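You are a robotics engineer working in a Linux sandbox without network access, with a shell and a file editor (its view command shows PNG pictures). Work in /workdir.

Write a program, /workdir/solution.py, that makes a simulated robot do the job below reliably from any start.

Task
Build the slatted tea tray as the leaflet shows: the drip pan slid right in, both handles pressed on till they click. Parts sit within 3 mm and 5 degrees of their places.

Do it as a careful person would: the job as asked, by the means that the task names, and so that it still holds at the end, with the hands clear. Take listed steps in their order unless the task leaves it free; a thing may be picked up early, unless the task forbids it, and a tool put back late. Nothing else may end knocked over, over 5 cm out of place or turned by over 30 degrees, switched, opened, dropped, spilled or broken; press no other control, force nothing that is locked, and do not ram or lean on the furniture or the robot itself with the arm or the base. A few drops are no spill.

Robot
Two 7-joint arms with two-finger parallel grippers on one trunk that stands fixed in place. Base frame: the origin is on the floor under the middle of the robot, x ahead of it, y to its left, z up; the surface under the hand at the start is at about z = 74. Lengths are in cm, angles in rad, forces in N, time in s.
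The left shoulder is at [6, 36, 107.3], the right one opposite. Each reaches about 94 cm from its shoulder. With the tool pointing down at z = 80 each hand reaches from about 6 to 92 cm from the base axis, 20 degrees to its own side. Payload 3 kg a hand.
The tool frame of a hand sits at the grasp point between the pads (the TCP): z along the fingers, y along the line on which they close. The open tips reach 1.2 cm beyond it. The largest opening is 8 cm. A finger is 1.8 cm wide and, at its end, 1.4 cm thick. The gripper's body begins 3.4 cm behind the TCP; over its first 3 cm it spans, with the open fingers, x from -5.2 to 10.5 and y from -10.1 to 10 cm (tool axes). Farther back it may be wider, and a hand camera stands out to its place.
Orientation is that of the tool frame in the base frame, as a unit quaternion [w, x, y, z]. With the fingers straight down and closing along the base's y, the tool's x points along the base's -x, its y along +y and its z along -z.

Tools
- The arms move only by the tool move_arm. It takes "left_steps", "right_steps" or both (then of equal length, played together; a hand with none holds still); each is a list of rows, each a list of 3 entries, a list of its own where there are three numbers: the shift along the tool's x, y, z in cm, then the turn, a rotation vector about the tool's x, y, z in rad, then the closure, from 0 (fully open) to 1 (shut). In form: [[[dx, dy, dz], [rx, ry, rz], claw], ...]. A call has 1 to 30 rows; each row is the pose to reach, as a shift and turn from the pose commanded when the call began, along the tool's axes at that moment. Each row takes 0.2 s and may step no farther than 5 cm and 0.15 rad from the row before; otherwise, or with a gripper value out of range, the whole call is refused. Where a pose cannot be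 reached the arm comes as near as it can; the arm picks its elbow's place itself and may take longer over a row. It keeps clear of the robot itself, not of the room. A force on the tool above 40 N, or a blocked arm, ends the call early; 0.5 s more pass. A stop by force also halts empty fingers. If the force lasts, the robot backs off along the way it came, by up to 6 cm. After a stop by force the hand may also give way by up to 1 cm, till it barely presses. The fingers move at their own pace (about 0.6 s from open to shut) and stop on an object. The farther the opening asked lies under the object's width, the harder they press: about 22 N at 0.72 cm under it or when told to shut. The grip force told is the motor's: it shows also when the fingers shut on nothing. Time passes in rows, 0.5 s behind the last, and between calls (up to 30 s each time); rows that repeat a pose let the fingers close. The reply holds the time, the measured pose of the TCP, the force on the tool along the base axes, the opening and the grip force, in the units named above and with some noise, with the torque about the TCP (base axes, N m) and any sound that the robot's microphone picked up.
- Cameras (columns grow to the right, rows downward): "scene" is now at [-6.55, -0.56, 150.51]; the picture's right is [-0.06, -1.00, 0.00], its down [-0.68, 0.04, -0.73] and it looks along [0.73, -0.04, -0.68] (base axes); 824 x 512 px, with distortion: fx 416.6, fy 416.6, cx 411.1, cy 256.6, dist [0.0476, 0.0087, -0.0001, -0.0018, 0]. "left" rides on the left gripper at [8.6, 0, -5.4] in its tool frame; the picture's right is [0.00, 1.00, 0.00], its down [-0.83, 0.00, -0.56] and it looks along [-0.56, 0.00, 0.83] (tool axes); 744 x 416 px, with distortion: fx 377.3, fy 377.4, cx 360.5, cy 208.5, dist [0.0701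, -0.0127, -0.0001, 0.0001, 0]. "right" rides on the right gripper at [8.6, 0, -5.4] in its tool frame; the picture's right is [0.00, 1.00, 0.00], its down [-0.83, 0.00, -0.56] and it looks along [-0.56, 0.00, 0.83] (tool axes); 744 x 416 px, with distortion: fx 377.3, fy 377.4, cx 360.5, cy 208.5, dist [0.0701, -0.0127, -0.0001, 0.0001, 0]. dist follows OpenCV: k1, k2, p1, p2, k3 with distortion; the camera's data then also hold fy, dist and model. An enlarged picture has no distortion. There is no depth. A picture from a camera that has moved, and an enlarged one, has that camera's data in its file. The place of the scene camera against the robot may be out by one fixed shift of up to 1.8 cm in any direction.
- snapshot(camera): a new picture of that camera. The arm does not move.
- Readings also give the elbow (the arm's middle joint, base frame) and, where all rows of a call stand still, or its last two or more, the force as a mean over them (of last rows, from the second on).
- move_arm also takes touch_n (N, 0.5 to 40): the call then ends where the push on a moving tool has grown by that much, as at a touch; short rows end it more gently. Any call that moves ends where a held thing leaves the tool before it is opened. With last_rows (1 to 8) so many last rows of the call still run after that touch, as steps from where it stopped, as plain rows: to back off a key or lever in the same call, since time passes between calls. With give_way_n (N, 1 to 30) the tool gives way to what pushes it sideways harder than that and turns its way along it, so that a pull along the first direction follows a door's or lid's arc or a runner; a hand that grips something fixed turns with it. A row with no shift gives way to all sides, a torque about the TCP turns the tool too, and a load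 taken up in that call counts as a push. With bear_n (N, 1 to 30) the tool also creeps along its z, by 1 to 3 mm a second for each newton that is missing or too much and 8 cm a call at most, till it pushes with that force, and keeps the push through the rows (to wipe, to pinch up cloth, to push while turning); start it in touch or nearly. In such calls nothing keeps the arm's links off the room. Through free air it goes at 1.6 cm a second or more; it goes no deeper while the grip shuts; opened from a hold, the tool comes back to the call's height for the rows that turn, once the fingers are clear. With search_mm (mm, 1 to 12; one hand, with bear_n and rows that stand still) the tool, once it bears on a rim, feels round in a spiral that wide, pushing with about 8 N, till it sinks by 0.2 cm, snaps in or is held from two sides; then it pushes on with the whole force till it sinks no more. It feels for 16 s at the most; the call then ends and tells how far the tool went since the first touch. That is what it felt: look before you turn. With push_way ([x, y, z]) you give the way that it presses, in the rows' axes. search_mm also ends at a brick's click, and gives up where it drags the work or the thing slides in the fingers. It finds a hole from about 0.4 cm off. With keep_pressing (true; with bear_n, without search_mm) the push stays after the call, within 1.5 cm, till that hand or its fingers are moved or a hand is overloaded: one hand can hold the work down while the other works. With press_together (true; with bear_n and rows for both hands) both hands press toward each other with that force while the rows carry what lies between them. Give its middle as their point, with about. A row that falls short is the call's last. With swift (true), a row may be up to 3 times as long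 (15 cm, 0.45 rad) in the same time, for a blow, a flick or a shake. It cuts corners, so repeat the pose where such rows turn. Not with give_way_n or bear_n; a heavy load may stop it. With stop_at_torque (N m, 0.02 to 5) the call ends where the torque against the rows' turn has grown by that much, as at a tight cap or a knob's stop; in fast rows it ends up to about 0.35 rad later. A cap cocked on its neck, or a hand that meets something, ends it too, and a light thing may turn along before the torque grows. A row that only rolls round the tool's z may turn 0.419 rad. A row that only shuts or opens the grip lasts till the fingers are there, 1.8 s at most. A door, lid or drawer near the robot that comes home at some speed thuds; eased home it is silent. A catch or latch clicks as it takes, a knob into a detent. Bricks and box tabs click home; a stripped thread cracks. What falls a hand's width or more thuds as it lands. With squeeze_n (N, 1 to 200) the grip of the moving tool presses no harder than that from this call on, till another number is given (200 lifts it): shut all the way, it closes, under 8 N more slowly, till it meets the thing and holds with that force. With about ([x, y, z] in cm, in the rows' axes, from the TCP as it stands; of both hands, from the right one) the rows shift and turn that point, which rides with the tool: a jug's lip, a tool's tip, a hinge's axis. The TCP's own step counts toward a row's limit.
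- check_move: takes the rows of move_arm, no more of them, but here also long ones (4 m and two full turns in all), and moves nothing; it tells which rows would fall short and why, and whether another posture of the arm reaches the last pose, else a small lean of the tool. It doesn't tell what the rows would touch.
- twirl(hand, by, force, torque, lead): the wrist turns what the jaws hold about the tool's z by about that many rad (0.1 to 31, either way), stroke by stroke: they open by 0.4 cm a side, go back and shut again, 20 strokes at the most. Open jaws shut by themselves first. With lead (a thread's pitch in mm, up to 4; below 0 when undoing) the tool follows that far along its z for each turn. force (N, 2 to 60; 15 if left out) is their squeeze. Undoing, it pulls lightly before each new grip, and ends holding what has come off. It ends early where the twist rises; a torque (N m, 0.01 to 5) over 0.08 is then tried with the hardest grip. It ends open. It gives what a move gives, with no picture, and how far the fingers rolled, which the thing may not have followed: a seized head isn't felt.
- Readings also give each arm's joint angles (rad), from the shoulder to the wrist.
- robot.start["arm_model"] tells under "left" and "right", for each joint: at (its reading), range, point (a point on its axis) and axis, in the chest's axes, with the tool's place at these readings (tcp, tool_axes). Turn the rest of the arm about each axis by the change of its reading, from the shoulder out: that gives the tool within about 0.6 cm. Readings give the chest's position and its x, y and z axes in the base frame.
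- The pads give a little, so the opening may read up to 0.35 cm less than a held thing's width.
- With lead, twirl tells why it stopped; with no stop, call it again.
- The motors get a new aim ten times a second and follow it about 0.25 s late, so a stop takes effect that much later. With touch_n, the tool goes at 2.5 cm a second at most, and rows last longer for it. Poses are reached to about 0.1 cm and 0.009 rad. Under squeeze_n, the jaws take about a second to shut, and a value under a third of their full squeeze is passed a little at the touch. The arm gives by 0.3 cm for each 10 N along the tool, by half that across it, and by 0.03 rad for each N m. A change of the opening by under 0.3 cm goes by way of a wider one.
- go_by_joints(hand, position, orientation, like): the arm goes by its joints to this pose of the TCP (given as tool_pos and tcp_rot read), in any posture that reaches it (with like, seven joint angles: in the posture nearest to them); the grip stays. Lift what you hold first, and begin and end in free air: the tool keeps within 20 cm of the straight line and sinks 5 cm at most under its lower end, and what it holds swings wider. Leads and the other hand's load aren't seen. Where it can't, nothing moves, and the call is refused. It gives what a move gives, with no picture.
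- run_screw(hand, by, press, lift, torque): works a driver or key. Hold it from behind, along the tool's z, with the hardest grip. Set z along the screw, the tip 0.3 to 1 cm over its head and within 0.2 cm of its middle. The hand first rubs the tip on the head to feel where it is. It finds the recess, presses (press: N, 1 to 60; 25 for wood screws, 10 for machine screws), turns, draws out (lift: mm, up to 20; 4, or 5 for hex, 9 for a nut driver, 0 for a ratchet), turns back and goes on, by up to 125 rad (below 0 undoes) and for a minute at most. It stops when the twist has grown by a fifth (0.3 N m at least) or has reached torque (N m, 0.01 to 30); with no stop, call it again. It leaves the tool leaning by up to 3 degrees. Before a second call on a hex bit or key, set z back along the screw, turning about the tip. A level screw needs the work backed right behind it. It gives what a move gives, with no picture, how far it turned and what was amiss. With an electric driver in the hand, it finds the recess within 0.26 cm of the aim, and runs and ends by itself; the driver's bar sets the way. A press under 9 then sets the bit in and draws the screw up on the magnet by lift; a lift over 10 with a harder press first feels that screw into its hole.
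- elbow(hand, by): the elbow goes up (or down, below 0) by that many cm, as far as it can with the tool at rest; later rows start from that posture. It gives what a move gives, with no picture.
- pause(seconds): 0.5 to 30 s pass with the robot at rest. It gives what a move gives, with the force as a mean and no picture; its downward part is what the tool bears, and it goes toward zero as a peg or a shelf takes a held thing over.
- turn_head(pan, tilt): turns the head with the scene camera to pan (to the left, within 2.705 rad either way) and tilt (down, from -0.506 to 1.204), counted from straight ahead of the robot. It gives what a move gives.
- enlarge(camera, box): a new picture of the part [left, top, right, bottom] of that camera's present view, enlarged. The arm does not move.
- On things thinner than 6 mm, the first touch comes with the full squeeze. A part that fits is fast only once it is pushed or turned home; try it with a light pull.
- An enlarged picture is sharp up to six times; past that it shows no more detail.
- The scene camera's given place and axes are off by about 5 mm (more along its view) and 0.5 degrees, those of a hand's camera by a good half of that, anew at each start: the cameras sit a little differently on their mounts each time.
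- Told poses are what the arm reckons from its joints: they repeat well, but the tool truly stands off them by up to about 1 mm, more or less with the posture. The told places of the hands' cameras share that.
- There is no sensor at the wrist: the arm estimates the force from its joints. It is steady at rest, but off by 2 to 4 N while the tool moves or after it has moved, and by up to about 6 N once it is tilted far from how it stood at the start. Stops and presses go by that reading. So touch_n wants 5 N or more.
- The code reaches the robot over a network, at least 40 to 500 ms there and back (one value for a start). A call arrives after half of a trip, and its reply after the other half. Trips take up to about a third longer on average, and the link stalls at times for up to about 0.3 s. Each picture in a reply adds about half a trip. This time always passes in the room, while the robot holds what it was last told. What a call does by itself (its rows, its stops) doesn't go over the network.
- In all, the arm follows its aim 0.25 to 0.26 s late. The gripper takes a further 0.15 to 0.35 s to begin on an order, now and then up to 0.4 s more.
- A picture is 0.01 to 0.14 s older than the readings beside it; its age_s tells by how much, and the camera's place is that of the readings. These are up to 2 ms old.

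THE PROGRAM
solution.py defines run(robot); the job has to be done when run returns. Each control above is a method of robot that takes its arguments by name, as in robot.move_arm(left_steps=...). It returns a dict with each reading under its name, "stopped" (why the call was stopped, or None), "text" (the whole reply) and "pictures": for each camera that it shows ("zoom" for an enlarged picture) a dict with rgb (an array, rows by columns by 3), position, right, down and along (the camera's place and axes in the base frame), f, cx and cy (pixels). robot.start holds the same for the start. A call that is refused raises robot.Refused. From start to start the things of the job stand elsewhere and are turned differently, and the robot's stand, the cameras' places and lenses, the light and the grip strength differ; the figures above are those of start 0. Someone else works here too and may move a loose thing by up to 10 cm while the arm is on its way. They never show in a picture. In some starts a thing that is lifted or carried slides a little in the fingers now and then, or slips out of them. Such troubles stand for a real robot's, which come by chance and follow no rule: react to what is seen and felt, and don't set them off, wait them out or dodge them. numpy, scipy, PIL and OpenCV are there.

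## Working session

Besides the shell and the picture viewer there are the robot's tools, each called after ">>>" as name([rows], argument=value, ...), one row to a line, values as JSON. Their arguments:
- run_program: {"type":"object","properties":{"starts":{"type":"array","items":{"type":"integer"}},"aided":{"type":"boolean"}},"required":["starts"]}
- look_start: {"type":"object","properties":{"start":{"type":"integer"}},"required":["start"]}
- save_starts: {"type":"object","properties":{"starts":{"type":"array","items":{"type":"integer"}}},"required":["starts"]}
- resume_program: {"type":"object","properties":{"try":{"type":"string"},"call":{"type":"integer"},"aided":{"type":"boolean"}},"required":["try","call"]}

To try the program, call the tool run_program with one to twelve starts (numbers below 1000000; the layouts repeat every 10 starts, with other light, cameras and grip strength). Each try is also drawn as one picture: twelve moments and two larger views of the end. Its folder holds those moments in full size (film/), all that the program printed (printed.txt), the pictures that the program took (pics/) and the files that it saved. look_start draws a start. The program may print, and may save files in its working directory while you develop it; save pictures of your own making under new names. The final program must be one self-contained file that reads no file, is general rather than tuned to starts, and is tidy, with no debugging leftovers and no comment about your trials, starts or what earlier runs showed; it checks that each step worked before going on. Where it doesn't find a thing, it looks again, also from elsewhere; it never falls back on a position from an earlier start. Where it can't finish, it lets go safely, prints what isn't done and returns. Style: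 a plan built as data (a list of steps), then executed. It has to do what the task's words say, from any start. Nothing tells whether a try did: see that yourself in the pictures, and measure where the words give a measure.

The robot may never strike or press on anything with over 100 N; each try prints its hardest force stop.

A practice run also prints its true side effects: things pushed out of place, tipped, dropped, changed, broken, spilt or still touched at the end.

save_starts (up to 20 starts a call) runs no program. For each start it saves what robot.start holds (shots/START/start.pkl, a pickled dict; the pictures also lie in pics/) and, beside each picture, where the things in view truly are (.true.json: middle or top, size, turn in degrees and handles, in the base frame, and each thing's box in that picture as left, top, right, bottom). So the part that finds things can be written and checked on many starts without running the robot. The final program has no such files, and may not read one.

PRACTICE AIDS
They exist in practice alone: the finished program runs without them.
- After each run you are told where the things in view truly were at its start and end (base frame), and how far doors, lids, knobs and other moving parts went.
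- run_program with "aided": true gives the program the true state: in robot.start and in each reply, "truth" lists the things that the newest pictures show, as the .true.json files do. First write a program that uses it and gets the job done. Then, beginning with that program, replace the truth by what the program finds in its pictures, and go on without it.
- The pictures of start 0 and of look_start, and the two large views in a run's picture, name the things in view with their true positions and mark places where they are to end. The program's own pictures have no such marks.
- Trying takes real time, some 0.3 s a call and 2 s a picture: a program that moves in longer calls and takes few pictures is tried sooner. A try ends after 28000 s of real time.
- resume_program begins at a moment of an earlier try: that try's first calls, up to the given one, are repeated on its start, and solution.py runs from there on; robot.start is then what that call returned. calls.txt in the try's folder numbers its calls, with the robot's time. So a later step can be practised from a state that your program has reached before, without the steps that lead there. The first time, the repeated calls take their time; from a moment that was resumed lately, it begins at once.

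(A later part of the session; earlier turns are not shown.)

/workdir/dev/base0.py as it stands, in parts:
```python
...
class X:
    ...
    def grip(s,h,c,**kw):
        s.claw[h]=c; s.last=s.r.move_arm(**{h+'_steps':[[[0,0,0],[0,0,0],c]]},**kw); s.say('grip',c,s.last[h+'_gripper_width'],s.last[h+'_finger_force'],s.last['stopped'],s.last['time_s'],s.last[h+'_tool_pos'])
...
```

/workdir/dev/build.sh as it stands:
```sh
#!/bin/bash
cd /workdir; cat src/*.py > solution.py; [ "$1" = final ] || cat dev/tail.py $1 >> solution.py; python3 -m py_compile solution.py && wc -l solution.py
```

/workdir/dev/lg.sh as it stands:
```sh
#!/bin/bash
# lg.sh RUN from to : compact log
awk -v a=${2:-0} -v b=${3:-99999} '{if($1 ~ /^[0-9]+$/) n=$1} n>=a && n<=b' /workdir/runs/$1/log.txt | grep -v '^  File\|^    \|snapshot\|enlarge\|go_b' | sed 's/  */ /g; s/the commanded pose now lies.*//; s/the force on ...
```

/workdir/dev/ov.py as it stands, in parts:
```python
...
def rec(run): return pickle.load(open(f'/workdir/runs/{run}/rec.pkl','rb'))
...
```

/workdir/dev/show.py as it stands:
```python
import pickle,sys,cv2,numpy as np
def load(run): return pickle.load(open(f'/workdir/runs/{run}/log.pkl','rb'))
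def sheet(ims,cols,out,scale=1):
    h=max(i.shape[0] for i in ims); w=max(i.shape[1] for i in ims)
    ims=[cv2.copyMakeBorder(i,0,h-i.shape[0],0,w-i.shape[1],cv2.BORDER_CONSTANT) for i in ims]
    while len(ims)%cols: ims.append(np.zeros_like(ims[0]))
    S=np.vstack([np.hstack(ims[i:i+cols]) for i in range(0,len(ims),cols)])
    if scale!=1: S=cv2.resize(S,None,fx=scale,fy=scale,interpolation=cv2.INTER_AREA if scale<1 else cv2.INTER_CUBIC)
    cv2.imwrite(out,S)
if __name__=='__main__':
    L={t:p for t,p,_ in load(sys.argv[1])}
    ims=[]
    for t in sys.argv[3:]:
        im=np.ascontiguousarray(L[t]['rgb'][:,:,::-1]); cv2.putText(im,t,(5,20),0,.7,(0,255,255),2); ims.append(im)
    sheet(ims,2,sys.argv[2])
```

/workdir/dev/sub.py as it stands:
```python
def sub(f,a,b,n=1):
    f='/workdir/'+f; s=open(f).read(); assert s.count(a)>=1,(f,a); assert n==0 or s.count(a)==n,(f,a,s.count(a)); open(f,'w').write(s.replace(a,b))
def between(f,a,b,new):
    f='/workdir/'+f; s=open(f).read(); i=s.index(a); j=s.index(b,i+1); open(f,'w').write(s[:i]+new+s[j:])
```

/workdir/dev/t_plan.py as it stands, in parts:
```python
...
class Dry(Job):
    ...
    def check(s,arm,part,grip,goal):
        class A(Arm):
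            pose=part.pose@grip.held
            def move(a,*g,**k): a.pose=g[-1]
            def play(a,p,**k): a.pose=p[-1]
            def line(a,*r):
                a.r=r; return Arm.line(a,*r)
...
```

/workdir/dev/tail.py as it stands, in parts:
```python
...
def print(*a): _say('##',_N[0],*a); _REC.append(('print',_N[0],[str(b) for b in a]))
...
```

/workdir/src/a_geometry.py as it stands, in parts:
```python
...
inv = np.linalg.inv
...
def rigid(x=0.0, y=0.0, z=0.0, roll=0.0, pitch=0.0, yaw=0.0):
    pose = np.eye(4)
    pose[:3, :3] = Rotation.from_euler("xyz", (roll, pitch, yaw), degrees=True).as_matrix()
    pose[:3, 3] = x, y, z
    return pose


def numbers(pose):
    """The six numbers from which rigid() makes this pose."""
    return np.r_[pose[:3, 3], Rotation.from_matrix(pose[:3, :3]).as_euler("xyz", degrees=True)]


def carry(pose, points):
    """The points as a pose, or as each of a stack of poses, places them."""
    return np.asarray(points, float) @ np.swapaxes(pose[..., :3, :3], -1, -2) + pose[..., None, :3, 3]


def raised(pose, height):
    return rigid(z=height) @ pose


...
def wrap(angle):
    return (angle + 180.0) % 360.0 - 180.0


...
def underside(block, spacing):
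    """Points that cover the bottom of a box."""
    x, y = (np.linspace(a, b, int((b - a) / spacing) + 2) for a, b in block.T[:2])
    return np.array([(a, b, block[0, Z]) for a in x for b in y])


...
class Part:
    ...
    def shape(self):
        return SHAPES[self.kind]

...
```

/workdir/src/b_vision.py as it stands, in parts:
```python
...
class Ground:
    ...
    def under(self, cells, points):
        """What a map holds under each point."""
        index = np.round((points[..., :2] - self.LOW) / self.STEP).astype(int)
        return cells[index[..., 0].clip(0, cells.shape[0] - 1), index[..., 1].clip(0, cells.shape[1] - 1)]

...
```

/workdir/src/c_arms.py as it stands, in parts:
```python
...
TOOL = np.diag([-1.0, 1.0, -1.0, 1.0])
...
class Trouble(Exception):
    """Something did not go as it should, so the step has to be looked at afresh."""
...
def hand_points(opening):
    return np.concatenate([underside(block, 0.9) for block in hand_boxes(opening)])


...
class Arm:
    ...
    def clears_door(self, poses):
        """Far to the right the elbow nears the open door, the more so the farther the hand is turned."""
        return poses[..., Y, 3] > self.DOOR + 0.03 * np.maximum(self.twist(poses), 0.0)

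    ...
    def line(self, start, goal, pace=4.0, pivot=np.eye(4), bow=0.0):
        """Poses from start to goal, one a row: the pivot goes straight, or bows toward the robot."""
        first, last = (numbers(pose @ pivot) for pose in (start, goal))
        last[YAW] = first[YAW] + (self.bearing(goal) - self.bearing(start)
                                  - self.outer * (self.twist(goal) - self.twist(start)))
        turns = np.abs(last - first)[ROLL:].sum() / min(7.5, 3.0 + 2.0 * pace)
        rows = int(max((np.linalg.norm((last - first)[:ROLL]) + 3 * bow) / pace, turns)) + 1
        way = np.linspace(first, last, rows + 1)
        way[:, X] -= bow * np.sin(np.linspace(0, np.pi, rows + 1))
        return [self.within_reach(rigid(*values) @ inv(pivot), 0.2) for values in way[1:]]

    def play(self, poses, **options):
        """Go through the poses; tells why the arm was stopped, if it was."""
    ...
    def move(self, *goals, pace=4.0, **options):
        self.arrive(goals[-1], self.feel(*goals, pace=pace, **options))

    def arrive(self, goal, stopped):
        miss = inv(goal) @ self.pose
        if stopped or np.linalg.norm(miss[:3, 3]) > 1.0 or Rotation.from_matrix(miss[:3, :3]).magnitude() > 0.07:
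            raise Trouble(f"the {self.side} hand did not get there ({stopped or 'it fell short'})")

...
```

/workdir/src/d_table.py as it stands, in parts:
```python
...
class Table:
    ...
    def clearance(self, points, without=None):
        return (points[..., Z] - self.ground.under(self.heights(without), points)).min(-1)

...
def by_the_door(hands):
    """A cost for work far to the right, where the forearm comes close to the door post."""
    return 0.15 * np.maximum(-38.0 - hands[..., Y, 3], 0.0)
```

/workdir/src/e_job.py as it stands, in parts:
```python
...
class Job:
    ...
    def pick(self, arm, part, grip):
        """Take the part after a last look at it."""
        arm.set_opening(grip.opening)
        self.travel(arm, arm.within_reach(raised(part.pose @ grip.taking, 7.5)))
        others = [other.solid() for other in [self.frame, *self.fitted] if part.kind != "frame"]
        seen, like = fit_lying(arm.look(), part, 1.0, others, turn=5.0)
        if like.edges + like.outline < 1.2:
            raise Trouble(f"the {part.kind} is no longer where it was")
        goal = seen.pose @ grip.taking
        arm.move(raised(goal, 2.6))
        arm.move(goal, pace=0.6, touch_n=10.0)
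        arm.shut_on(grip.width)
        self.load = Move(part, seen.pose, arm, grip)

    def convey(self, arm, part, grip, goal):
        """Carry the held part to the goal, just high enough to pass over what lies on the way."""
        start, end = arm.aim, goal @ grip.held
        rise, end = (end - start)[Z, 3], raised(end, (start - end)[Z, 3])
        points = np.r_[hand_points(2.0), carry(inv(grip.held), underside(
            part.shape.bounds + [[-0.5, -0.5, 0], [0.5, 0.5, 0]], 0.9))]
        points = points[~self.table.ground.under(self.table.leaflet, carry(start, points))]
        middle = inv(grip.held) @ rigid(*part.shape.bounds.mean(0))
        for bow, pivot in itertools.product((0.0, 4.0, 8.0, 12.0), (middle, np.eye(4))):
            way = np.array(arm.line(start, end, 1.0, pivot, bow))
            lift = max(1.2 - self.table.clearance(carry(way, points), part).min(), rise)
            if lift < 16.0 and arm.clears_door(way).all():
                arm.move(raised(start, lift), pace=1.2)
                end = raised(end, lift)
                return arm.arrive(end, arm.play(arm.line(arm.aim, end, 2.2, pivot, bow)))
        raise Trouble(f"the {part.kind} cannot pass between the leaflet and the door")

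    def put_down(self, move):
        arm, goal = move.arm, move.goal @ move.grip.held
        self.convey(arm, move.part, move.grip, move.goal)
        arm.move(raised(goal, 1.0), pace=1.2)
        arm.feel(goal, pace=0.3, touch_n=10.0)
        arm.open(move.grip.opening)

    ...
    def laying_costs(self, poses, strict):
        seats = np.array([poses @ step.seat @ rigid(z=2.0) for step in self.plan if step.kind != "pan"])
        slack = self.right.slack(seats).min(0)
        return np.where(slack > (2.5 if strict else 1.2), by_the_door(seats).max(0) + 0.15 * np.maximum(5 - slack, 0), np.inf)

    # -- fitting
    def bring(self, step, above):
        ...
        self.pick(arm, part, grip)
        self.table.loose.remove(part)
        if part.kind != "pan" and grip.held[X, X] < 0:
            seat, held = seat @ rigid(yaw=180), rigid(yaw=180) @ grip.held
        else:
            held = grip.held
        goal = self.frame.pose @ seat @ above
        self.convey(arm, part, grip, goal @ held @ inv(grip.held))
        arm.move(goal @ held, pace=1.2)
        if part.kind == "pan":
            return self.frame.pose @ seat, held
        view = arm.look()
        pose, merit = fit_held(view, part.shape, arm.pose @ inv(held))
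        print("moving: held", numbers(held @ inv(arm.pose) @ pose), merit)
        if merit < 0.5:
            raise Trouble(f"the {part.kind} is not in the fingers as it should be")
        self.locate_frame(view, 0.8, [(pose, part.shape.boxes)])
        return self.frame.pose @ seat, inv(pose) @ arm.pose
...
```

View /workdir/pics/a.png

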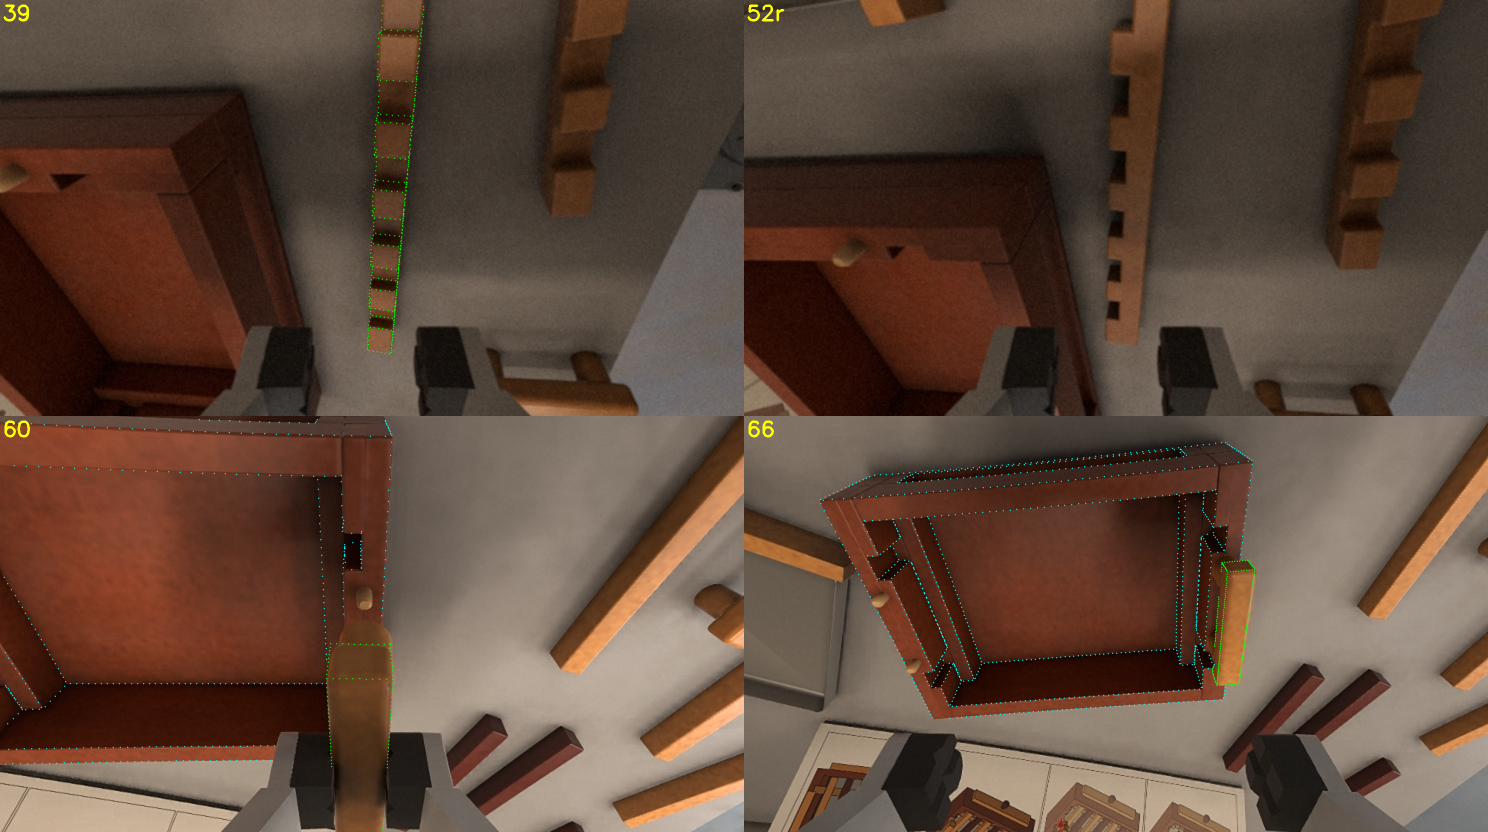

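```bash
cd /workdir && python3 - <<'EOF'
import sys; sys.path.insert(0,'/workdir/dev')
from sub import *
f='src/e_job.py'
between(f,'    def convey(','    def put_down(','''    def convey(self, arm, part, grip, goal):
        """Carry the held part to the goal, no higher than it takes to pass over what lies on the way."""
        start, end = arm.aim, goal @ grip.held
        rise, end = (end - start)[Z, 3], raised(end, (start - end)[Z, 3])
        points = np.r_[hand_points(2.0), carry(inv(grip.held), underside(
            part.shape.bounds + [[-0.5, -0.5, 0], [0.5, 0.5, 0]], 0.9))]
        points = points[~self.table.ground.under(self.table.leaflet, carry(start, points))]
        middle = inv(grip.held) @ rigid(*part.shape.bounds.mean(0))
        for bow, pivot in itertools.product((0.0, 4.0, 8.0, 12.0), (middle, np.eye(4))):
            way = np.array([start, *arm.line(start, end, 2.0, pivot, bow)])
            lifts = ndimage.maximum_filter1d(1.2 - self.table.clearance(carry(way, points), part), 3)
            if lifts.max() < 16.0 and arm.clears_door(way).all():
                rows = np.arange(len(way))
                lifts = (lifts - 2.0 * np.abs(rows[:, None] - rows)).max(1)
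                way = [raised(pose, lift) for pose, lift in zip(way, lifts)]
                way = arm.line(start, way[0], 1.2) + way[1:] + arm.line(way[-1], raised(end, rise), 1.2)
                return arm.arrive(way[-1], arm.play(way))
        raise Trouble(f"the {part.kind} cannot pass between the leaflet and the door")

''')
sub(f,'''        self.convey(arm, move.part, move.grip, move.goal)
        arm.move(raised(goal, 1.0), pace=1.2)
''','''        self.convey(arm, move.part, move.grip, raised(move.goal, 1.0))
''')
sub(f,'''        arm.move(goal @ held, pace=1.2)
        if part.kind''','''        if part.kind''')
sub('src/c_arms.py','min(7.5, 3.0 + 2.0 * pace)','min(7.5, 3.0 + 1.5 * pace)')
EOF
sed -i "s/s.out\[-1\]+=.*/pass/" dev/t_plan.py; sed -i 's/^            pose=part.pose@grip.held/            pose=aim=part.pose@grip.held/' dev/t_plan.py; timeout 500 python3 dev/t_plan.py 0 5 2>&1 | cut -c1-700 | head -3; dev/build.sh
```

```text
0 12 leaf 95.75 R:pan[87,-43,93]>[82,-37,165]g[8,6,0,0]c1.4 R:handle[66,-8,42]>[68,-36,75]c0.7 R:handle[58,-2,107]>[60,17,120]c0.7 P R:frame[82,-10,-89]>[70,-10,170]c1.8 Br B L:darks[83,14,-173]>[56,-30,90]g[0,0,0,-18]c2.8 D L:darks[83,19,169]>[56,-30,90]g[0,0,0,-18]c2.9 D L:darks[82,6,5]>[56,5,-90]g[-2,0,-9,0]c7.9 R:darks[56,5,-90]>[60,-28,-90]g[0,0,0,10]c1.2 D Pr Pr L:pales[70,22,-98]>[67,11,-105]c0.3 P H H
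5 11 leaf 97.25 R:pan[84,-38,-162]>[80,-38,180]g[8,6,0,0]c1.2 R:bearer[77,-30,3]>[56,16,90]g[0,0,9,0]c3.0 R:frame[80,-16,-177]>[78,-14,-10]c1.8 P R:frame[78,-14,-10]>[76,-22,80]c1.5 Br B L:darks[81,14,-25]>[66,-4,-15]c1.7 D L:darks[93,22,-21]>[56,12,-90]g[-4,0,0,-18]c3.7 D RAKE L:darks[81,0,48]>[56,12,90]g[-4,0,9,0]c3.1 D P P L:pales[76,26,-9]>[66,12,-15]c0.4 P H H
[ 76. -22.  74.   0.   0.  80.] []
1385 solution.py
```

```bash
cd /workdir && python3 - <<'EOF'
import sys; sys.path.insert(0,'/workdir/dev')
from sub import *
f='src/e_job.py'
sub(f,'''        return np.where(slack > (2.5 if strict else 1.2), by_the_door(seats).max(0) + 0.15 * np.maximum(5 - slack, 0), np.inf)
''','''        between_hands = 0.15 * np.maximum(poses[:, Y, 3] + 21.0, 0.0)
        costs = by_the_door(seats).max(0) + between_hands + 0.15 * np.maximum(5.0 - slack, 0.0)
        return np.where(slack > (2.5 if strict else 1.2), costs, np.inf)
''')
EOF
timeout 500 python3 dev/t_plan.py 0 3 2>&1 | cut -c1-700 | head -2; dev/build.sh
```

```text
0 16 leaf 95.75 R:pan[87,-43,93]>[82,-37,165]g[8,6,0,0]c1.4 R:handle[66,-8,42]>[68,-36,75]c0.7 R:handle[58,-2,107]>[60,17,120]c0.7 P R:frame[82,-10,-89]>[72,-12,160]c3.3 Br R:frame[72,-12,160]>[78,-20,120]c1.8 Br L:darks[83,19,169]>[70,0,165]c0.5 D L:darks[83,14,-173]>[70,0,165]g[2,0,0,0]c0.9 D L:darks[82,6,5]>[73,2,15]g[-4,0,0,0]c1.0 D P Pr L:pales[70,22,-98]>[67,11,-105]c0.3 P H H
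3 12 leaf 96.25 R:frame[81,-14,-81]>[82,-12,0]c1.4 P R:bearer[69,-24,91]>[60,-38,105]g[0,0,0,-10]c1.4 R:frame[82,-12,0]>[78,-22,-60]c1.7 Br B L:darks[80,20,-63]>[73,-1,-45]c1.1 D L:darks[82,9,157]>[73,-1,150]g[2,0,0,0]c1.2 D L:darks[84,1,-5]>[73,0,15]g[-4,0,0,-10]c1.6 D P P P H R:handle[65,-6,-3]>[62,-7,0]g[0,0,0,-18]c1.0 H
1387 solution.py
```

>>> run_program(starts=[20,22,25,27,23,28])

```text
start 20: the program ran to its end; ended at 630 s after 316 calls; force stops 0; side effects: none; picture: runs/012_start20/film.png
truly, at the start (base frame, cm): tea tray frame middle [81.6, -9.5, 77.1], turned -89.0 degrees; drip pan middle [80.8, -42.9, 75.3], turned 93.0 degrees; notched bearer middle [61.2, -31.4, 74.9], turned -93.0 degrees; notched bearer middle [77.8, -28.1, 74.9], turned 168.0 degrees; dark slat middle [82.3, 5.6, 74.8], turned -85.0 degrees; pale slat middle [67.1, 8.2, 74.8], turned 90.0 degrees; dark slat middle [82.8, 14.5, 74.8], turned 97.0 degrees; pale slat middle [69.9, 21.9, 74.8], turned 172.0 degrees; dark slat middle [82.7, 19.4, 74.8], turned 79.0 degrees; pale slat middle [61.2, 24.6, 74.8], turned 37.0 degrees; tray handle middle [58.1, -1.9, 75.5], turned 17.0 degrees; tray handle middle [66.4, -7.7, 75.5], turned -48.0 degrees; needle case middle [58.0, 45.5, 72.9], turned -85.0 degrees; wax tin middle [66.0, 46.5, 73.0], turned -90.0 degrees; reel middle [75.0, 47.0, 73.2], turned -90.0 degrees
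truly, at the end (base frame, cm): tea tray frame middle [77.0, -28.3, 77.1], turned -90.0 degrees; drip pan middle [74.7, -28.3, 75.8], turned -90.0 degrees; notched bearer middle [81.2, -28.3, 77.5], turned -90.0 degrees; notched bearer middle [72.8, -28.2, 77.5], turned -90.0 degrees; dark slat middle [77.0, -26.9, 78.5], turned -90.0 degrees; pale slat middle [77.0, -24.0, 78.5], turned 90.0 degrees; dark slat middle [76.9, -32.5, 78.5], turned 89.0 degrees; pale slat middle [76.9, -35.3, 78.5], turned 90.0 degrees; dark slat middle [77.0, -21.3, 78.5], turned 90.0 degrees; pale slat middle [76.9, -29.7, 78.5], turned -90.0 degrees; tray handle middle [77.0, -38.1, 80.8], turned -90.0 degrees; tray handle middle [77.1, -18.4, 80.8], turned -90.0 degrees
truly, parts that move: kit box inner wall turns from 90 (shut) to 0 (open) degrees: -0 at the start, -0 to -0 on the way, -0 at the end
25 drip pan: the pan is no longer where it was
88 drip pan [ 0.06 -0.02 -0.03  0.    0.73  0.12] 0.92
126 back bearer [ 0.   -0.04 -0.02  0.    0.35  0.04] 0.87
140 front bearer [ 0.02 -0.01 -0.12  0.    0.09 -0.18] 0.91
171 dark slat in notch 1 [ 0.    0.01  0.06  0.   -0.16 -0.26] 0.93
200 dark slat in notch 3 [ 0.02  0.03  0.   -0.   -0.52 -0.  ] 0.92
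229 dark slat in notch 5 [ 0.    0.01 -0.07 -0.   -0.23 -0.74] 0.79
243 pale slat in notch 2 [-0.1   0.05  0.12  0.    0.51 -0.18] 0.92
258 pale slat in notch 4 [-0.05  0.06  0.03  0.   -0.21  0.21] 0.98
287 pale slat in notch 6 [-0.08 -0.02  0.09  0.    0.1  -0.07] 0.87
300 left handle [-0.08  0.01  0.01  0.    0.2  -0.1 ] 0.82
314 right handle [-0.04  0.05  0.05  0.    0.01  0.36] 0.7

start 22: the program ran to its end; ended at 272 s after 117 calls; force stops 0; side effects: tt bearer1 is still touched; picture: runs/012_start22/film.png
truly, at the start (base frame, cm): tea tray frame middle [80.8, -9.0, 77.1], turned -111.0 degrees; drip pan middle [81.6, -37.2, 75.3], turned -171.0 degrees; notched bearer middle [60.8, -18.8, 74.9], turned -92.0 degrees; notched bearer middle [64.5, -37.5, 74.9], turned 93.0 degrees; dark slat middle [85.1, 10.1, 74.8], turned -86.0 degrees; pale slat middle [67.0, 8.1, 74.8], turned 78.0 degrees; dark slat middle [83.5, 14.2, 74.8], turned -90.0 degrees; pale slat middle [64.1, 16.2, 74.8], turned -99.0 degrees; dark slat middle [92.4, 23.1, 74.8], turned 158.0 degrees; pale slat middle [65.8, 29.7, 74.8], turned -165.0 degrees; tray handle middle [63.0, -0.3, 75.5], turned 90.0 degrees; tray handle middle [63.4, -4.5, 75.5], turned -78.0 degrees; needle case middle [58.0, 45.5, 72.9], turned -85.0 degrees; wax tin middle [66.0, 46.5, 73.0], turned -90.0 degrees
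truly, at the end (base frame, cm): tea tray frame middle [78.9, -27.9, 77.1], turned -80.0 degrees; drip pan middle [76.7, -28.2, 75.8], turned -80.0 degrees; notched bearer middle [60.8, -18.8, 74.9], turned -92.0 degrees; notched bearer middle [50.0, -36.9, 120.8], turned 0.0 degrees; dark slat middle [85.1, 10.1, 74.8], turned -86.0 degrees; pale slat middle [67.0, 8.1, 74.8], turned 78.0 degrees; dark slat middle [83.5, 14.2, 74.8], turned -90.0 degrees; pale slat middle [64.1, 16.2, 74.8], turned -99.0 degrees; dark slat middle [92.4, 23.1, 74.8], turned 158.0 degrees; pale slat middle [65.8, 29.7, 74.8], turned -165.0 degrees; tray handle middle [63.0, -0.3, 75.5], turned 90.0 degrees; tray handle middle [63.4, -4.5, 75.5], turned -78.0 degrees
70 drip pan [-0.07 -0.06 -0.02  0.   -0.52 -0.14] 0.9
87 back bearer: the bearer cannot pass between the leaflet and the door
101 back bearer: the bearer cannot pass between the leaflet and the door
115 back bearer: the bearer cannot pass between the leaflet and the door

start 25: the program ran to its end; ended at 162 s after 71 calls; force stops 0; side effects: none; picture: runs/012_start25/film.png
truly, at the start (base frame, cm): tea tray frame middle [80.3, -16.2, 77.1], turned -177.0 degrees; drip pan middle [85.5, -44.2, 75.3], turned -162.0 degrees; notched bearer middle [59.9, -31.3, 74.9], turned -85.0 degrees; notched bearer middle [77.2, -30.2, 74.9], turned 3.0 degrees; dark slat middle [84.6, -1.4, 74.8], turned -62.0 degrees; pale slat middle [70.6, 4.9, 74.8], turned 3.0 degrees; dark slat middle [80.8, 13.6, 74.8], turned -115.0 degrees; pale slat middle [63.9, 10.3, 74.8], turned -159.0 degrees; dark slat middle [93.1, 22.1, 74.8], turned -111.0 degrees; pale slat middle [75.6, 25.9, 74.8], turned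 -99.0 degrees; tray handle middle [61.5, 1.1, 75.5], turned -88.0 degrees; tray handle middle [60.5, -11.9, 75.5], turned 30.0 degrees; needle case middle [58.0, 45.5, 72.9], turned -85.0 degrees; wax tin middle [66.0, 46.5, 73.0], turned -90.0 degrees; reel middle [75.0, 47.0, 73.2], turned -90.0 degrees; kit box inner wall middle [66.0, 56.9, 72.1], turned to -0.0 degrees (shut 90.0, open 0.0)
truly, at the end (base frame, cm): tea tray frame middle [77.6, -14.5, 77.1], turned -10.0 degrees; drip pan middle [82.7, -54.6, 75.3], turned -179.0 degrees; notched bearer middle [59.9, -31.3, 74.9], turned -85.0 degrees; notched bearer middle [57.9, 18.5, 74.9], turned 90.0 degrees; dark slat middle [84.6, -1.4, 74.8], turned -62.0 degrees; pale slat middle [70.6, 4.9, 74.8], turned 3.0 degrees; dark slat middle [80.8, 13.6, 74.8], turned -115.0 degrees; pale slat middle [63.9, 10.3, 74.8], turned -159.0 degrees; dark slat middle [93.1, 22.1, 74.8], turned -111.0 degrees; pale slat middle [75.6, 25.9, 74.8], turned -99.0 degrees; tray handle middle [61.5, 1.1, 75.5], turned -88.0 degrees; tray handle middle [60.5, -11.9, 75.5], turned 30.0 degrees
truly, parts that move: kit box inner wall turns from 90 (shut) to 0 (open) degrees: -0 at the start, -0 to -0 on the way, -0 at the end
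65 drip pan: the pan is no longer where it was
70 drip pan: the pan cannot be moved from where it lies
71 drip pan: the pan cannot be moved from where it lies

start 27: the program ran to its end; ended at 276 s after 114 calls; force stops 0; side effects: tt bearer1 is still touched; picture: runs/012_start27/film.png
truly, at the start (base frame, cm): tea tray frame middle [81.7, -19.0, 77.1], turned -93.0 degrees; drip pan middle [82.8, -45.5, 75.3], turned -97.0 degrees; notched bearer middle [60.0, -40.2, 74.9], turned 108.0 degrees; notched bearer middle [66.9, -28.7, 74.9], turned -97.0 degrees; dark slat middle [85.5, -3.4, 74.8], turned -96.0 degrees; pale slat middle [63.0, -0.3, 74.8], turned -102.0 degrees; dark slat middle [85.8, 2.8, 74.8], turned -98.0 degrees; pale slat middle [68.6, 5.6, 74.8], turned -89.0 degrees; dark slat middle [80.3, 13.0, 74.8], turned -20.0 degrees; pale slat middle [70.9, 14.8, 74.8], turned 157.0 degrees; tray handle middle [61.2, -11.6, 75.5], turned -95.0 degrees; tray handle middle [68.7, -8.1, 75.5], turned -21.0 degrees; needle case middle [58.0, 35.5, 72.9], turned -85.0 degrees; wax tin middle [66.0, 36.5, 73.0], turned -90.0 degrees; reel middle [75.0, 37.0, 73.2], turned -90.0 degrees; kit box inner wall middle [66.0, 46.9, 72.1], turned to -0.0 degrees (shut 90.0, open 0.0)
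truly, at the end (base frame, cm): tea tray frame middle [77.4, -26.3, 77.1], turned -70.0 degrees; drip pan middle [75.2, -27.0, 75.8], turned -70.0 degrees; notched bearer middle [60.0, -40.2, 74.9], turned 108.0 degrees; notched bearer middle [49.9, -37.0, 121.0], turned -180.0 degrees; dark slat middle [85.5, -3.4, 74.8], turned -96.0 degrees; pale slat middle [63.0, -0.3, 74.8], turned -102.0 degrees; dark slat middle [85.8, 2.8, 74.8], turned -98.0 degrees; pale slat middle [68.6, 5.6, 74.8], turned -89.0 degrees; dark slat middle [80.3, 13.0, 74.8], turned -20.0 degrees; pale slat middle [70.9, 14.8, 74.8], turned 157.0 degrees; tray handle middle [61.2, -11.6, 75.5], turned -95.0 degrees; tray handle middle [68.7, -8.1, 75.5], turned -21.0 degrees
truly, parts that move: kit box inner wall turns from 90 (shut) to 0 (open) degrees: -0 at the start, -0 to -0 on the way, -0 at the end
67 drip pan [-0.06 -0.05 -0.02  0.   -0.51 -0.12] 0.89
84 back bearer: the bearer cannot pass between the leaflet and the door
98 back bearer: the bearer cannot pass between the leaflet and the door
112 back bearer: the bearer cannot pass between the leaflet and the door

start 23: the program ran to its end; ended at 620 s after 280 calls; force stops 0; side effects: none; picture: runs/012_start23/film.png
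truly, at the start (base frame, cm): tea tray frame middle [81.0, -14.0, 77.1], turned -81.0 degrees; drip pan middle [82.8, -40.6, 75.3], turned -93.0 degrees; notched bearer middle [60.6, -24.2, 74.9], turned 116.0 degrees; notched bearer middle [68.9, -24.0, 74.9], turned 91.0 degrees; dark slat middle [84.3, 1.1, 74.8], turned -95.0 degrees; pale slat middle [60.2, 1.6, 74.8], turned -47.0 degrees; dark slat middle [82.4, 9.2, 74.8], turned 67.0 degrees; pale slat middle [64.4, 9.9, 74.8], turned -96.0 degrees; dark slat middle [80.3, 20.5, 74.8], turned -153.0 degrees; pale slat middle [63.4, 17.7, 74.8], turned -127.0 degrees; tray handle middle [64.8, -6.4, 75.5], turned -93.0 degrees; tray handle middle [60.5, -12.4, 75.5], turned -83.0 degrees; needle case middle [58.0, 40.5, 72.9], turned -85.0 degrees; wax tin middle [66.0, 41.5, 73.0], turned -90.0 degrees; reel middle [75.0, 42.0, 73.2], turned -90.0 degrees
truly, at the end (base frame, cm): tea tray frame middle [75.9, -25.4, 77.1], turned 110.0 degrees; drip pan middle [78.1, -24.6, 75.8], turned 110.0 degrees; notched bearer middle [71.9, -26.9, 77.5], turned 110.0 degrees; notched bearer middle [79.8, -24.0, 77.5], turned 110.0 degrees; dark slat middle [74.3, -21.5, 78.5], turned -69.0 degrees; pale slat middle [77.3, -29.4, 78.5], turned -69.0 degrees; dark slat middle [76.3, -26.8, 78.5], turned 111.0 degrees; pale slat middle [75.3, -24.1, 78.5], turned -69.0 degrees; dark slat middle [78.2, -32.0, 78.5], turned -70.0 degrees; pale slat middle [73.3, -18.9, 78.5], turned 110.0 degrees; tray handle middle [72.5, -16.2, 80.8], turned -69.0 degrees; tray handle middle [79.3, -34.6, 80.8], turned -69.0 degrees
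truly, parts that move: kit box inner wall turns from 90 (shut) to 0 (open) degrees: -0 at the start, -0 to -0 on the way, -0 at the end
67 drip pan [-0.07 -0.04 -0.03  0.   -0.31 -0.09] 0.95
93 back bearer [-0.05  0.01 -0.04  0.   -0.06 -0.11] 0.92
98 front bearer: the bearer cannot pass between the leaflet and the door
121 front bearer [ 0.    0.02 -0.07 -0.   -0.32  0.11] 0.95
150 dark slat in notch 1 [ 0.02  0.07 -0.01  0.   -0.05 -0.25] 0.86
179 dark slat in notch 3 [ 0.    0.05 -0.05  0.    0.03  0.16] 0.92
210 dark slat in notch 5 [-0.02 -0.02 -0.09 -0.    0.23  0.56] 0.82
224 pale slat in notch 2 [ 0.07  0.04  0.05 -0.   -0.33  0.51] 0.94
238 pale slat in notch 4 [ 0.03 -0.01 -0.    0.    0.06  0.14] 0.96
252 pale slat in notch 6 [ 0.04  0.02  0.03 -0.   -0.12 -0.01] 0.93
265 left handle [ 0.07 -0.02  0.06  0.   -0.07  0.17] 0.91
278 right handle [-0.18  0.03 -0.2   0.    0.62  0.53] 0.9

start 28: the program ran to its end; ended at 686 s after 301 calls; force stops 0; side effects: none; picture: runs/012_start28/film.png
truly, at the start (base frame, cm): tea tray frame middle [80.2, -14.5, 77.1], turned -92.0 degrees; drip pan middle [80.2, -37.3, 75.3], turned 7.0 degrees; notched bearer middle [58.1, -26.9, 74.9], turned -85.0 degrees; notched bearer middle [62.9, -29.2, 74.9], turned -90.0 degrees; dark slat middle [82.4, -0.3, 74.8], turned -87.0 degrees; pale slat middle [66.2, 7.0, 74.8], turned 85.0 degrees; dark slat middle [86.8, 8.0, 74.8], turned -112.0 degrees; pale slat middle [61.3, 17.2, 74.8], turned -134.0 degrees; dark slat middle [77.3, 18.2, 74.8], turned 43.0 degrees; pale slat middle [69.8, 19.8, 74.8], turned 2.0 degrees; tray handle middle [64.2, -3.0, 75.5], turned 124.0 degrees; tray handle middle [66.1, -15.1, 75.5], turned 60.0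 degrees; needle case middle [58.0, 40.5, 72.9], turned -85.0 degrees; wax tin middle [66.0, 41.5, 73.0], turned -90.0 degrees; tray leaflet middle [103.6, -20.0, 87.3], turned -89.0 degrees
truly, at the end (base frame, cm): tea tray frame middle [76.9, -29.5, 77.1], turned -90.0 degrees; drip pan middle [74.6, -29.5, 75.8], turned -90.0 degrees; notched bearer middle [72.7, -29.6, 77.5], turned 90.0 degrees; notched bearer middle [81.1, -29.6, 77.5], turned -90.0 degrees; dark slat middle [76.8, -28.1, 78.5], turned -90.0 degrees; pale slat middle [76.8, -25.4, 78.5], turned 90.0 degrees; dark slat middle [76.9, -33.8, 78.5], turned -90.0 degrees; pale slat middle [76.9, -30.9, 78.5], turned 90.0 degrees; dark slat middle [76.9, -22.6, 78.5], turned 90.0 degrees; pale slat middle [76.8, -36.6, 78.5], turned -90.0 degrees; tray handle middle [77.0, -39.4, 80.8], turned 91.0 degrees; tray handle middle [76.8, -19.7, 80.8], turned 90.0 degrees
truly, parts that move: kit box inner wall turns from 90 (shut) to 0 (open) degrees: -0 at the start, -0 to -0 on the way, -0 at the end
18 drip pan: the fingertips met nothing
85 drip pan [-0.05 -0.05 -0.07  0.   -0.43 -0.18] 0.88
111 back bearer [ 0.03 -0.   -0.01 -0.    0.38  0.09] 0.9
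126 front bearer [-0.01  0.03 -0.08  0.    0.4  -0.09] 0.92
155 dark slat in notch 1 [ 0.   -0.03  0.07  0.   -0.27 -0.35] 0.9
183 dark slat in notch 3 [ 0.02  0.01 -0.04  0.   -0.55 -0.17] 0.92
214 dark slat in notch 5 [ 0.01 -0.1  -0.05 -0.   -0.05 -0.39] 0.94
228 pale slat in notch 2 [-0.09 -0.07  0.02  0.    0.24 -0.  ] 0.93
243 pale slat in notch 4 [-0.02  0.02  0.    0.   -0.07 -0.41] 0.95
273 pale slat in notch 6 [-0.1  -0.04  0.06  0.    0.15 -0.26] 0.97
286 left handle [-0.02 -0.02  0.01 -0.    0.67  0.19] 0.87
299 right handle [-0.02  0.02  0.   -0.    0.89  0.19] 0.71
```

```bash
cd /workdir; echo == 20; dev/lg.sh 012_start20 22 32 230; echo == 25; dev/lg.sh 012_start25 58 72 230; echo == 22; dev/lg.sh 012_start22 82 90 230; echo == 28; dev/lg.sh 012_start28 1 20 200;  grep -h "survey real" runs/012_start2[038]/log.txt | awk '{print $3,$5}' | tr '\n' ';'
```

```text
== 20
 survey real 63 cpu 6 frame [ 81.6 -9.48 -88.73] pale s[61,25,127] pale s[70,22,82] pale s[67,8,0] bearer[61,-32,87] bearer[78,-28,168] pan[87,-43,93] dark s[83,15,7] dark s[82,6,5] dark s[83,19,169] handle[66,-8,42] handle[58,-2,
## 22 moving the pan with the right hand
24 r move 26 [ 80.58 -35.13 83.35 -0.12 -0.23 -177.36] w 2.4 F [0.7, -0.2, -0.2] t 53.1 
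 fit 25 pan [ 86.77 -42.68 74.23 0. 0. 91.7 ] [0.02 0. 0. ] 211
## 25 drip pan: the pan is no longer where it was
26 r move 1 [ 80.58 -35.12 83.39 -0.12 -0.11 -177.36] w 3.2 F [1.3, 0.0, -0.3] t 54.4 
27 r move 5 [ 80.6 -35.12 87.33 -0.12 -0.11 -177.36] w 3.2 F [0.2, 0.2, 1.6] t 56.0 
28 r move 25 [ 65.03 -25.05 95.97 0.11 -0.23 -0.11] w 3.2 F [0.7, -0.2, 1.2] t 61.6 
 survey real 92 cpu 9 frame [ 81.61 -9.48 -88.72] pale s[61,25,127] pale s[70,22,82] pale s[67,8,0] bearer[61,-32,87] dark s[83,15,7] pan[92,-44,94] bearer[78,-28,168] dark s[83,19,169] dark s[82,6,5] handle[66,-8,42] handle[58,-2
## 30 moving the pan with the right hand
32 r move 14 [ 76.87 -45.41 83.35 -0.08 0.08 93.97] w 2.4 F [0.0, -1.4, 0.3] t 72.2 
== 25
58 r move 10 [ 64.93 -25.01 96.01 0.23 0. -0.11] w 3.2 F [1.1, -1.4, -0.4] t 130.5 
 survey real 209 cpu 19 frame [ 77.55 -14.57 -9.82] pan[80,-39,-179] pale s[75,26,172] dark s[93,22,160] dark s[81,14,156] pale s[70,5,93] bearer[60,-32,95] pale s[64,10,111] bearer[58,19,90] dark s[84,-1,29] handle[61,1,3] handle
62 r move 3 [ 72.13 -19.62 91.63 0.01 0.11 13.78] w 3.2 F [-1.0, 0.7, -0.8] t 140.3 
 fit 63 frame [ 77.56 -14.47 74.1 0. 0. -10.14] [0.74 0.75 0.36] 868
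64 r move 24 [ 78.17 -38.65 83.53 0.12 0.23 -179.54] w 2.57 F [0.4, 0.1, -1.9] t 146.6 
 fit 65 pan [ 81.42 -39.76 74.1 0. 0. -178.29] [0.17 0. 0. ] 176
## 65 drip pan: the pan is no longer where it was
66 r move 1 [ 78.04 -38.58 83.38 0.11 0.11 -179.66] w 3.4 F [-1.4, -0.7, 1.3] t 148.2 
67 r move 5 [ 78.05 -38.54 87.32 0.11 0.11 -179.66] w 3.4 F [-0.9, -0.5, -1.9] t 150.0 
68 r move 25 [ 65.02 -25.09 95.98 -0.11 -0. -0.11] w 3.4 F [0.4, 0.3, 0.7] t 155.8 
 survey real 240 cpu 23 frame [ 77.55 -14.57 -9.81] pan[82,-48,-179] pale s[75,26,172] dark s[93,22,160] pale s[70,5,93] dark s[81,14,156] bearer[60,-32,95] bearer[58,19,90] pale s[64,10,111] dark s[84,-1,28] handle[61,1,3] handle
## 70 drip pan: the pan cannot be moved from where it lies
 survey real 247 cpu 26 frame [ 77.55 -14.57 -9.82] pan[82,-48,-179] pale s[75,26,172] dark s[93,22,160] pale s[70,5,93] dark s[81,14,156] bearer[60,-32,95] pale s[64,10,111] bearer[58,18,90] dark s[84,-1,29] handle[61,1,3] handle
## 71 drip pan: the pan cannot be moved from where it lies
== 22
83 r move 15 [ 64.34 -37.62 83.5 -9.09 -0.08 93.09] w 2.56 F [-0.3, -0.9, 0.6] t 202.3 
 fit 84 bearer [ 64.53 -37.53 74.17 0. 0. 93.21] [0.95 0.76 0.22] 406
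85 r move 2 [ 64.32 -37.52 78.66 -9.17 -0. 93.01] w 2.56 F [-1.2, -1.3, 0.7] t 204.1 
86 r move 5 {'touch_n': 10.0} [ 64.4 -37.53 76.01 -9.17 -0. 93.01] w 2.56 F [-0.3, -1.4, -0.8] t 205.9 
87 r move 1 [ 64.39 -37.53 76. -9.09 -0.05 93.5 ] w 1.24 F [-0.2, -1.1, -1.4] t 207.4 
## 87 back bearer: the bearer cannot pass between the leaflet and the door
88 r move 5 [ 64.57 -37.58 77. -0.08 0.08 93.4 ] w 1.24 F [-2.3, -1.0, -0.4] t 209.3 
89 r move 4 {'touch_n': 10.0} [ 64.55 -37.58 76.03 -0.08 0.08 93.4 ] w 1.24 F [-1.6, -1.5, -0.4] t 210.9 
90 r move 1 [ 64.54 -37.58 76.02 0.4 -0.09 93.4 ] w 2.64 F [-2.0, -2.3, -0.8] t 212.3 
== 28
3 r turn 0 {'pan': -0.13, 'tilt': 0.72} [ 49.98 -37. 122. -0. -0.11 0.11] w 8.0 F [-0.3, 0.0, 0.9] t 5.4 
7 r move 3 [ 73.36 -16.43 96.51 -0.1 0.13 16.32] w 8.0 F [0.9, 0.6, 0.6] t 11.9 
 fit 8 frame [ 80.42 -14.5 74. 0. 0. -91.71] [0.76 0.82 0.48] 1047
 fit 8 frame [ 80.43 -14.5 74. 0. 0. 88.29] [0.7 0.57 0.48] 986
9 r move 11 [ 78.04 -9.69 92.33 -0.13 -0.22 -64.11] w 8.0 F [-0.8, 1.1, 0.5] t 16.2 
11 r move 22 [ 80.96 -19.88 92.35 -0.01 -0.16 96.65] w 8.0 F [0.9, 0.7, 0.3] t 22.1 
13 r move 11 [ 81.2 -16.08 92.38 0. 0. 175.99] w 8.0 F [-0.3, -0.4, 0.4] t 25.8 
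15 r move 24 [ 74.99 -14.32 92.24 0.12 -0.11 -2.18] w 8.0 F [-0.7, -0.3, 0.2] t 32.1 
17 r move 15 [ 72.9 -20.32 82.06 -0.16 -0.33 88.38] w 0.0 F [-0.3, -0.6, 1.0] t 36.6 
18 r move 18 {'touch_n': 6.0} [ 72.84 -20.26 79.39 -0.08 0.24 88.3 ] w 0.0 F [-0.2, -0.4, 0.0] t 41.1 
## 18 drip pan: the fingertips met nothing
19 r move 1 [ 72.83 -20.25 79.39 -0.08 0.24 88.3 ] w 0.81 F [-0.6, 0.2, 0.1] t 42.6 
20 r move 5 [ 72.85 -20.25 83.36 -0.08 0.24 88.3 ] w 0.81 F [-0.7, 0.1, 0.1] t 44.5 
63 6;92 9;128 12;166 17;202 21;330 27;389 32;555 38;636 41;722 44;922 48;68 6;110 11;156 16;277 22;372 26;485 31;576 34;677 37;123 8;166 13;208 17;327 23;511 29;595 32;697 35;904 39;
```

View /workdir/runs/012_start20/film.png

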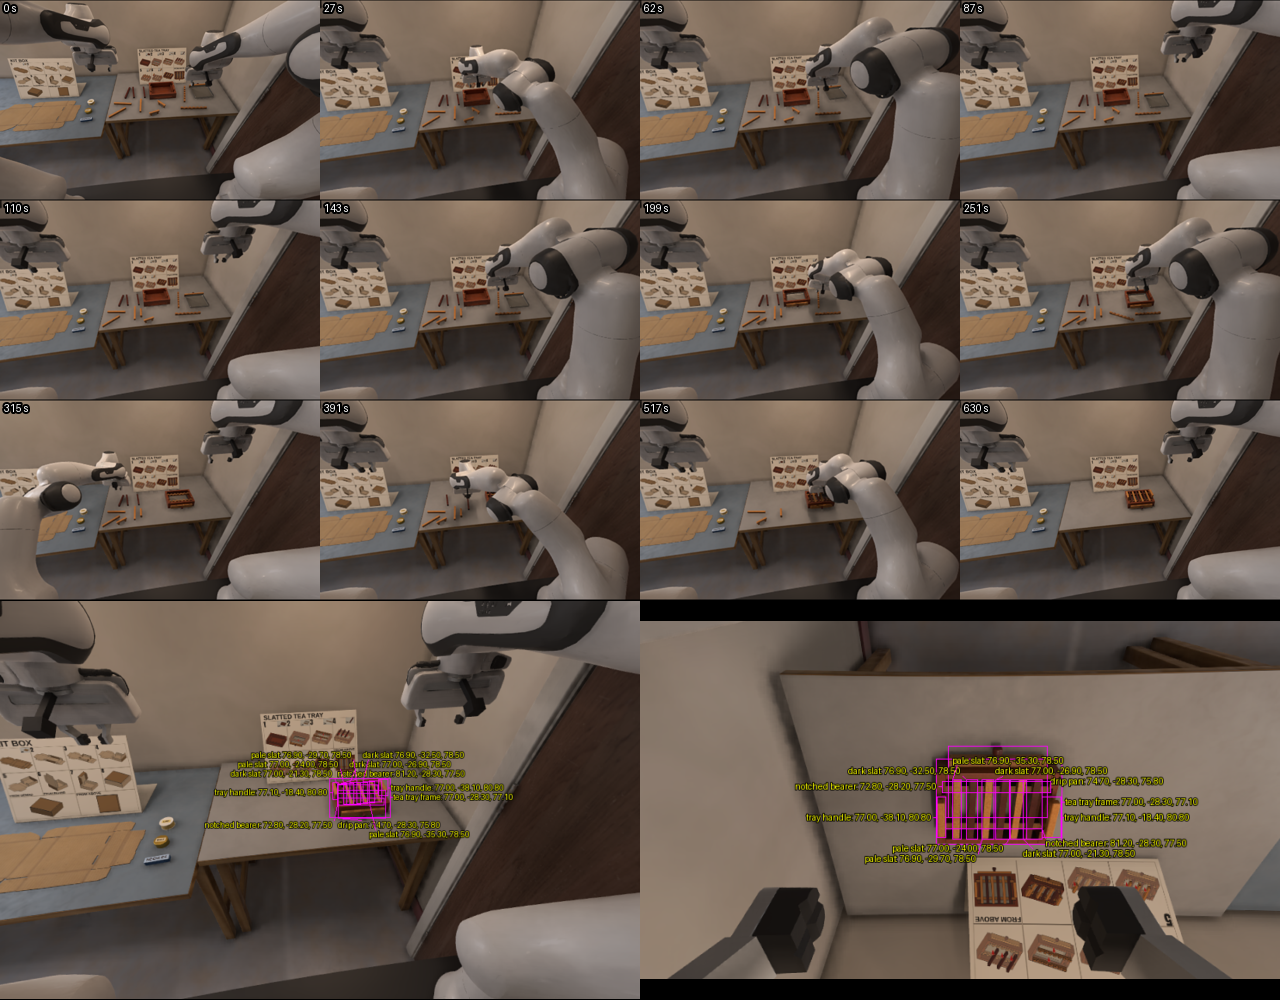

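```bash
cd /workdir && grep -h "survey real" runs/012_start28/log.txt | head -1 | cut -c1-80; grep -h "moving: held" runs/012_start*/log.txt | sed 's/.*held//; s/[][]//g' | python3 -c "
import sys,numpy as np
a=np.array([l.split() for l in sys.stdin],float);np.set_printoptions(precision=2,suppress=True);print(len(a),a.mean(0),a.std(0),a.min(0),a.max(0))"
cat > /tmp/t.py <<'EOF'
import sys; sys.path.insert(0,'dev')
from ov import *
import os
A=[]
for d in sorted(glob.glob('runs/01[12]*'))+['runs/008_start0']:
    for r in rec(os.path.basename(d)):
        if r[0]=='call' and r[2]=='move_arm' and 'right_steps' in r[3]:
            rep=r[4];T=rigid(*rep['right_tool_pos']);T[:3,:3]=Rotation.from_quat(np.roll(rep['right_tcp_rot'],-1)).as_matrix();n=numbers(T@TOOL)
            b=np.degrees(np.arctan2(n[1]+36,n[0]-6));tw=wrap(n[5]-b-42.5)+42.5
            if n[1]<-28: A.append([*n[:3],tw,*rep['right_elbow'],*rep['right_joint angles']])
A=np.array(A);M=np.c_[np.ones(len(A)),A[:,0]-75,A[:,1]+40,A[:,2]-80,A[:,3]];c=np.linalg.lstsq(M,A[:,5],rcond=None)[0]
np.set_printoptions(precision=3);print(len(A),c,np.std(M@c-A[:,5]),np.abs(M@c-A[:,5]).max());np.set_printoptions(precision=1)
for i in np.argsort(A[:,5])[:60:5]: print(A[i])
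EOF
python3 /tmp/t.py; grep -l leant runs/01*/log.txt; grep -h "heard" runs/012*/log.txt | sed 's/.*heard/heard/' | sort | uniq -c; grep -h "first touch" runs/012*/log.txt | sed 's/.*first touch//'
```

```text
   survey real 123 cpu 8 frame [ 83.22 -13.9  -91.78] pale s[61,17,136] dark s[8
30 [-0.01  0.07  0.02 -0.27 -0.55 -0.08  0.94] [0.11 0.06 0.11 0.42 0.68 0.18 0.06] [-0.19 -0.07 -0.18 -1.   -1.6  -0.71  0.84] [0.18 0.18 0.21 0.89 1.02 0.35 1.  ]
243 [-31.01   -0.093   0.337   0.015  -0.037] 0.7866829177690254 2.593689078802999
[ 77.8 -51.7  78.8 174.8  35.9 -42.  119.   -0.2   0.9  -0.    1.4   0.    0.8  -3.1]
[ 76.8 -45.4  75.9 101.4  36.6 -36.  118.7   0.1   1.   -0.2   1.4   0.3   0.8  -1.9]
[ 80.6 -35.1  83.3 182.   36.  -35.8 120.2   0.    0.9   0.    1.3  -0.    0.9  -3.2]
[ 77.2 -32.7  78.6 177.7  35.7 -35.5 120.9   0.    0.9   0.1   1.5  -0.    0.8  -3.1]
[ 58.  -41.5  76.   96.2  29.4 -35.1 130.1   0.1   0.5  -0.2   2.3   0.3   0.4  -1.9]
[ 71.9 -43.5  78.4  99.4  33.9 -34.9 124.2   0.1   0.8  -0.2   1.7   0.3   0.7  -1.9]
[ 71.9 -43.4  78.7  99.7  33.8 -34.7 124.3   0.1   0.8  -0.3   1.7   0.3   0.7  -1.9]
[ 66.9 -43.   76.   96.4  32.9 -34.1 125.8   0.1   0.7  -0.3   1.9   0.3   0.5  -1.9]
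[ 73.3 -33.4  85.6  87.9  31.4 -33.4 127.6   0.1   0.6  -0.1   1.7   0.1   0.8  -1.6]
[ 58.1 -41.5  76.   96.3  29.5 -33.3 129.9   0.2   0.6  -0.3   2.3   0.4   0.4  -1.9]
[ 57.9 -41.3  83.5  96.   24.6 -33.3 134.    0.3   0.4  -0.4   2.3   0.3   0.5  -1.9]
[ 64.3 -37.6  76.   95.4  31.2 -33.2 127.9   0.2   0.6  -0.1   2.1   0.4   0.2  -2. ]
      1 heard: pop
      6 heard: snap
: [-0.23, 0.08, -0.92] heard: snap
: [-0.15, -0.03, -0.78] heard: snap
: [-0.21, -0.17, -0.88] heard: snap
: [-0.21, -0.07, -0.8] heard: snap
: [-0.11, 0.03, -0.86] heard: snap
: [-0.28, -0.07, -0.89] heard: snap
```

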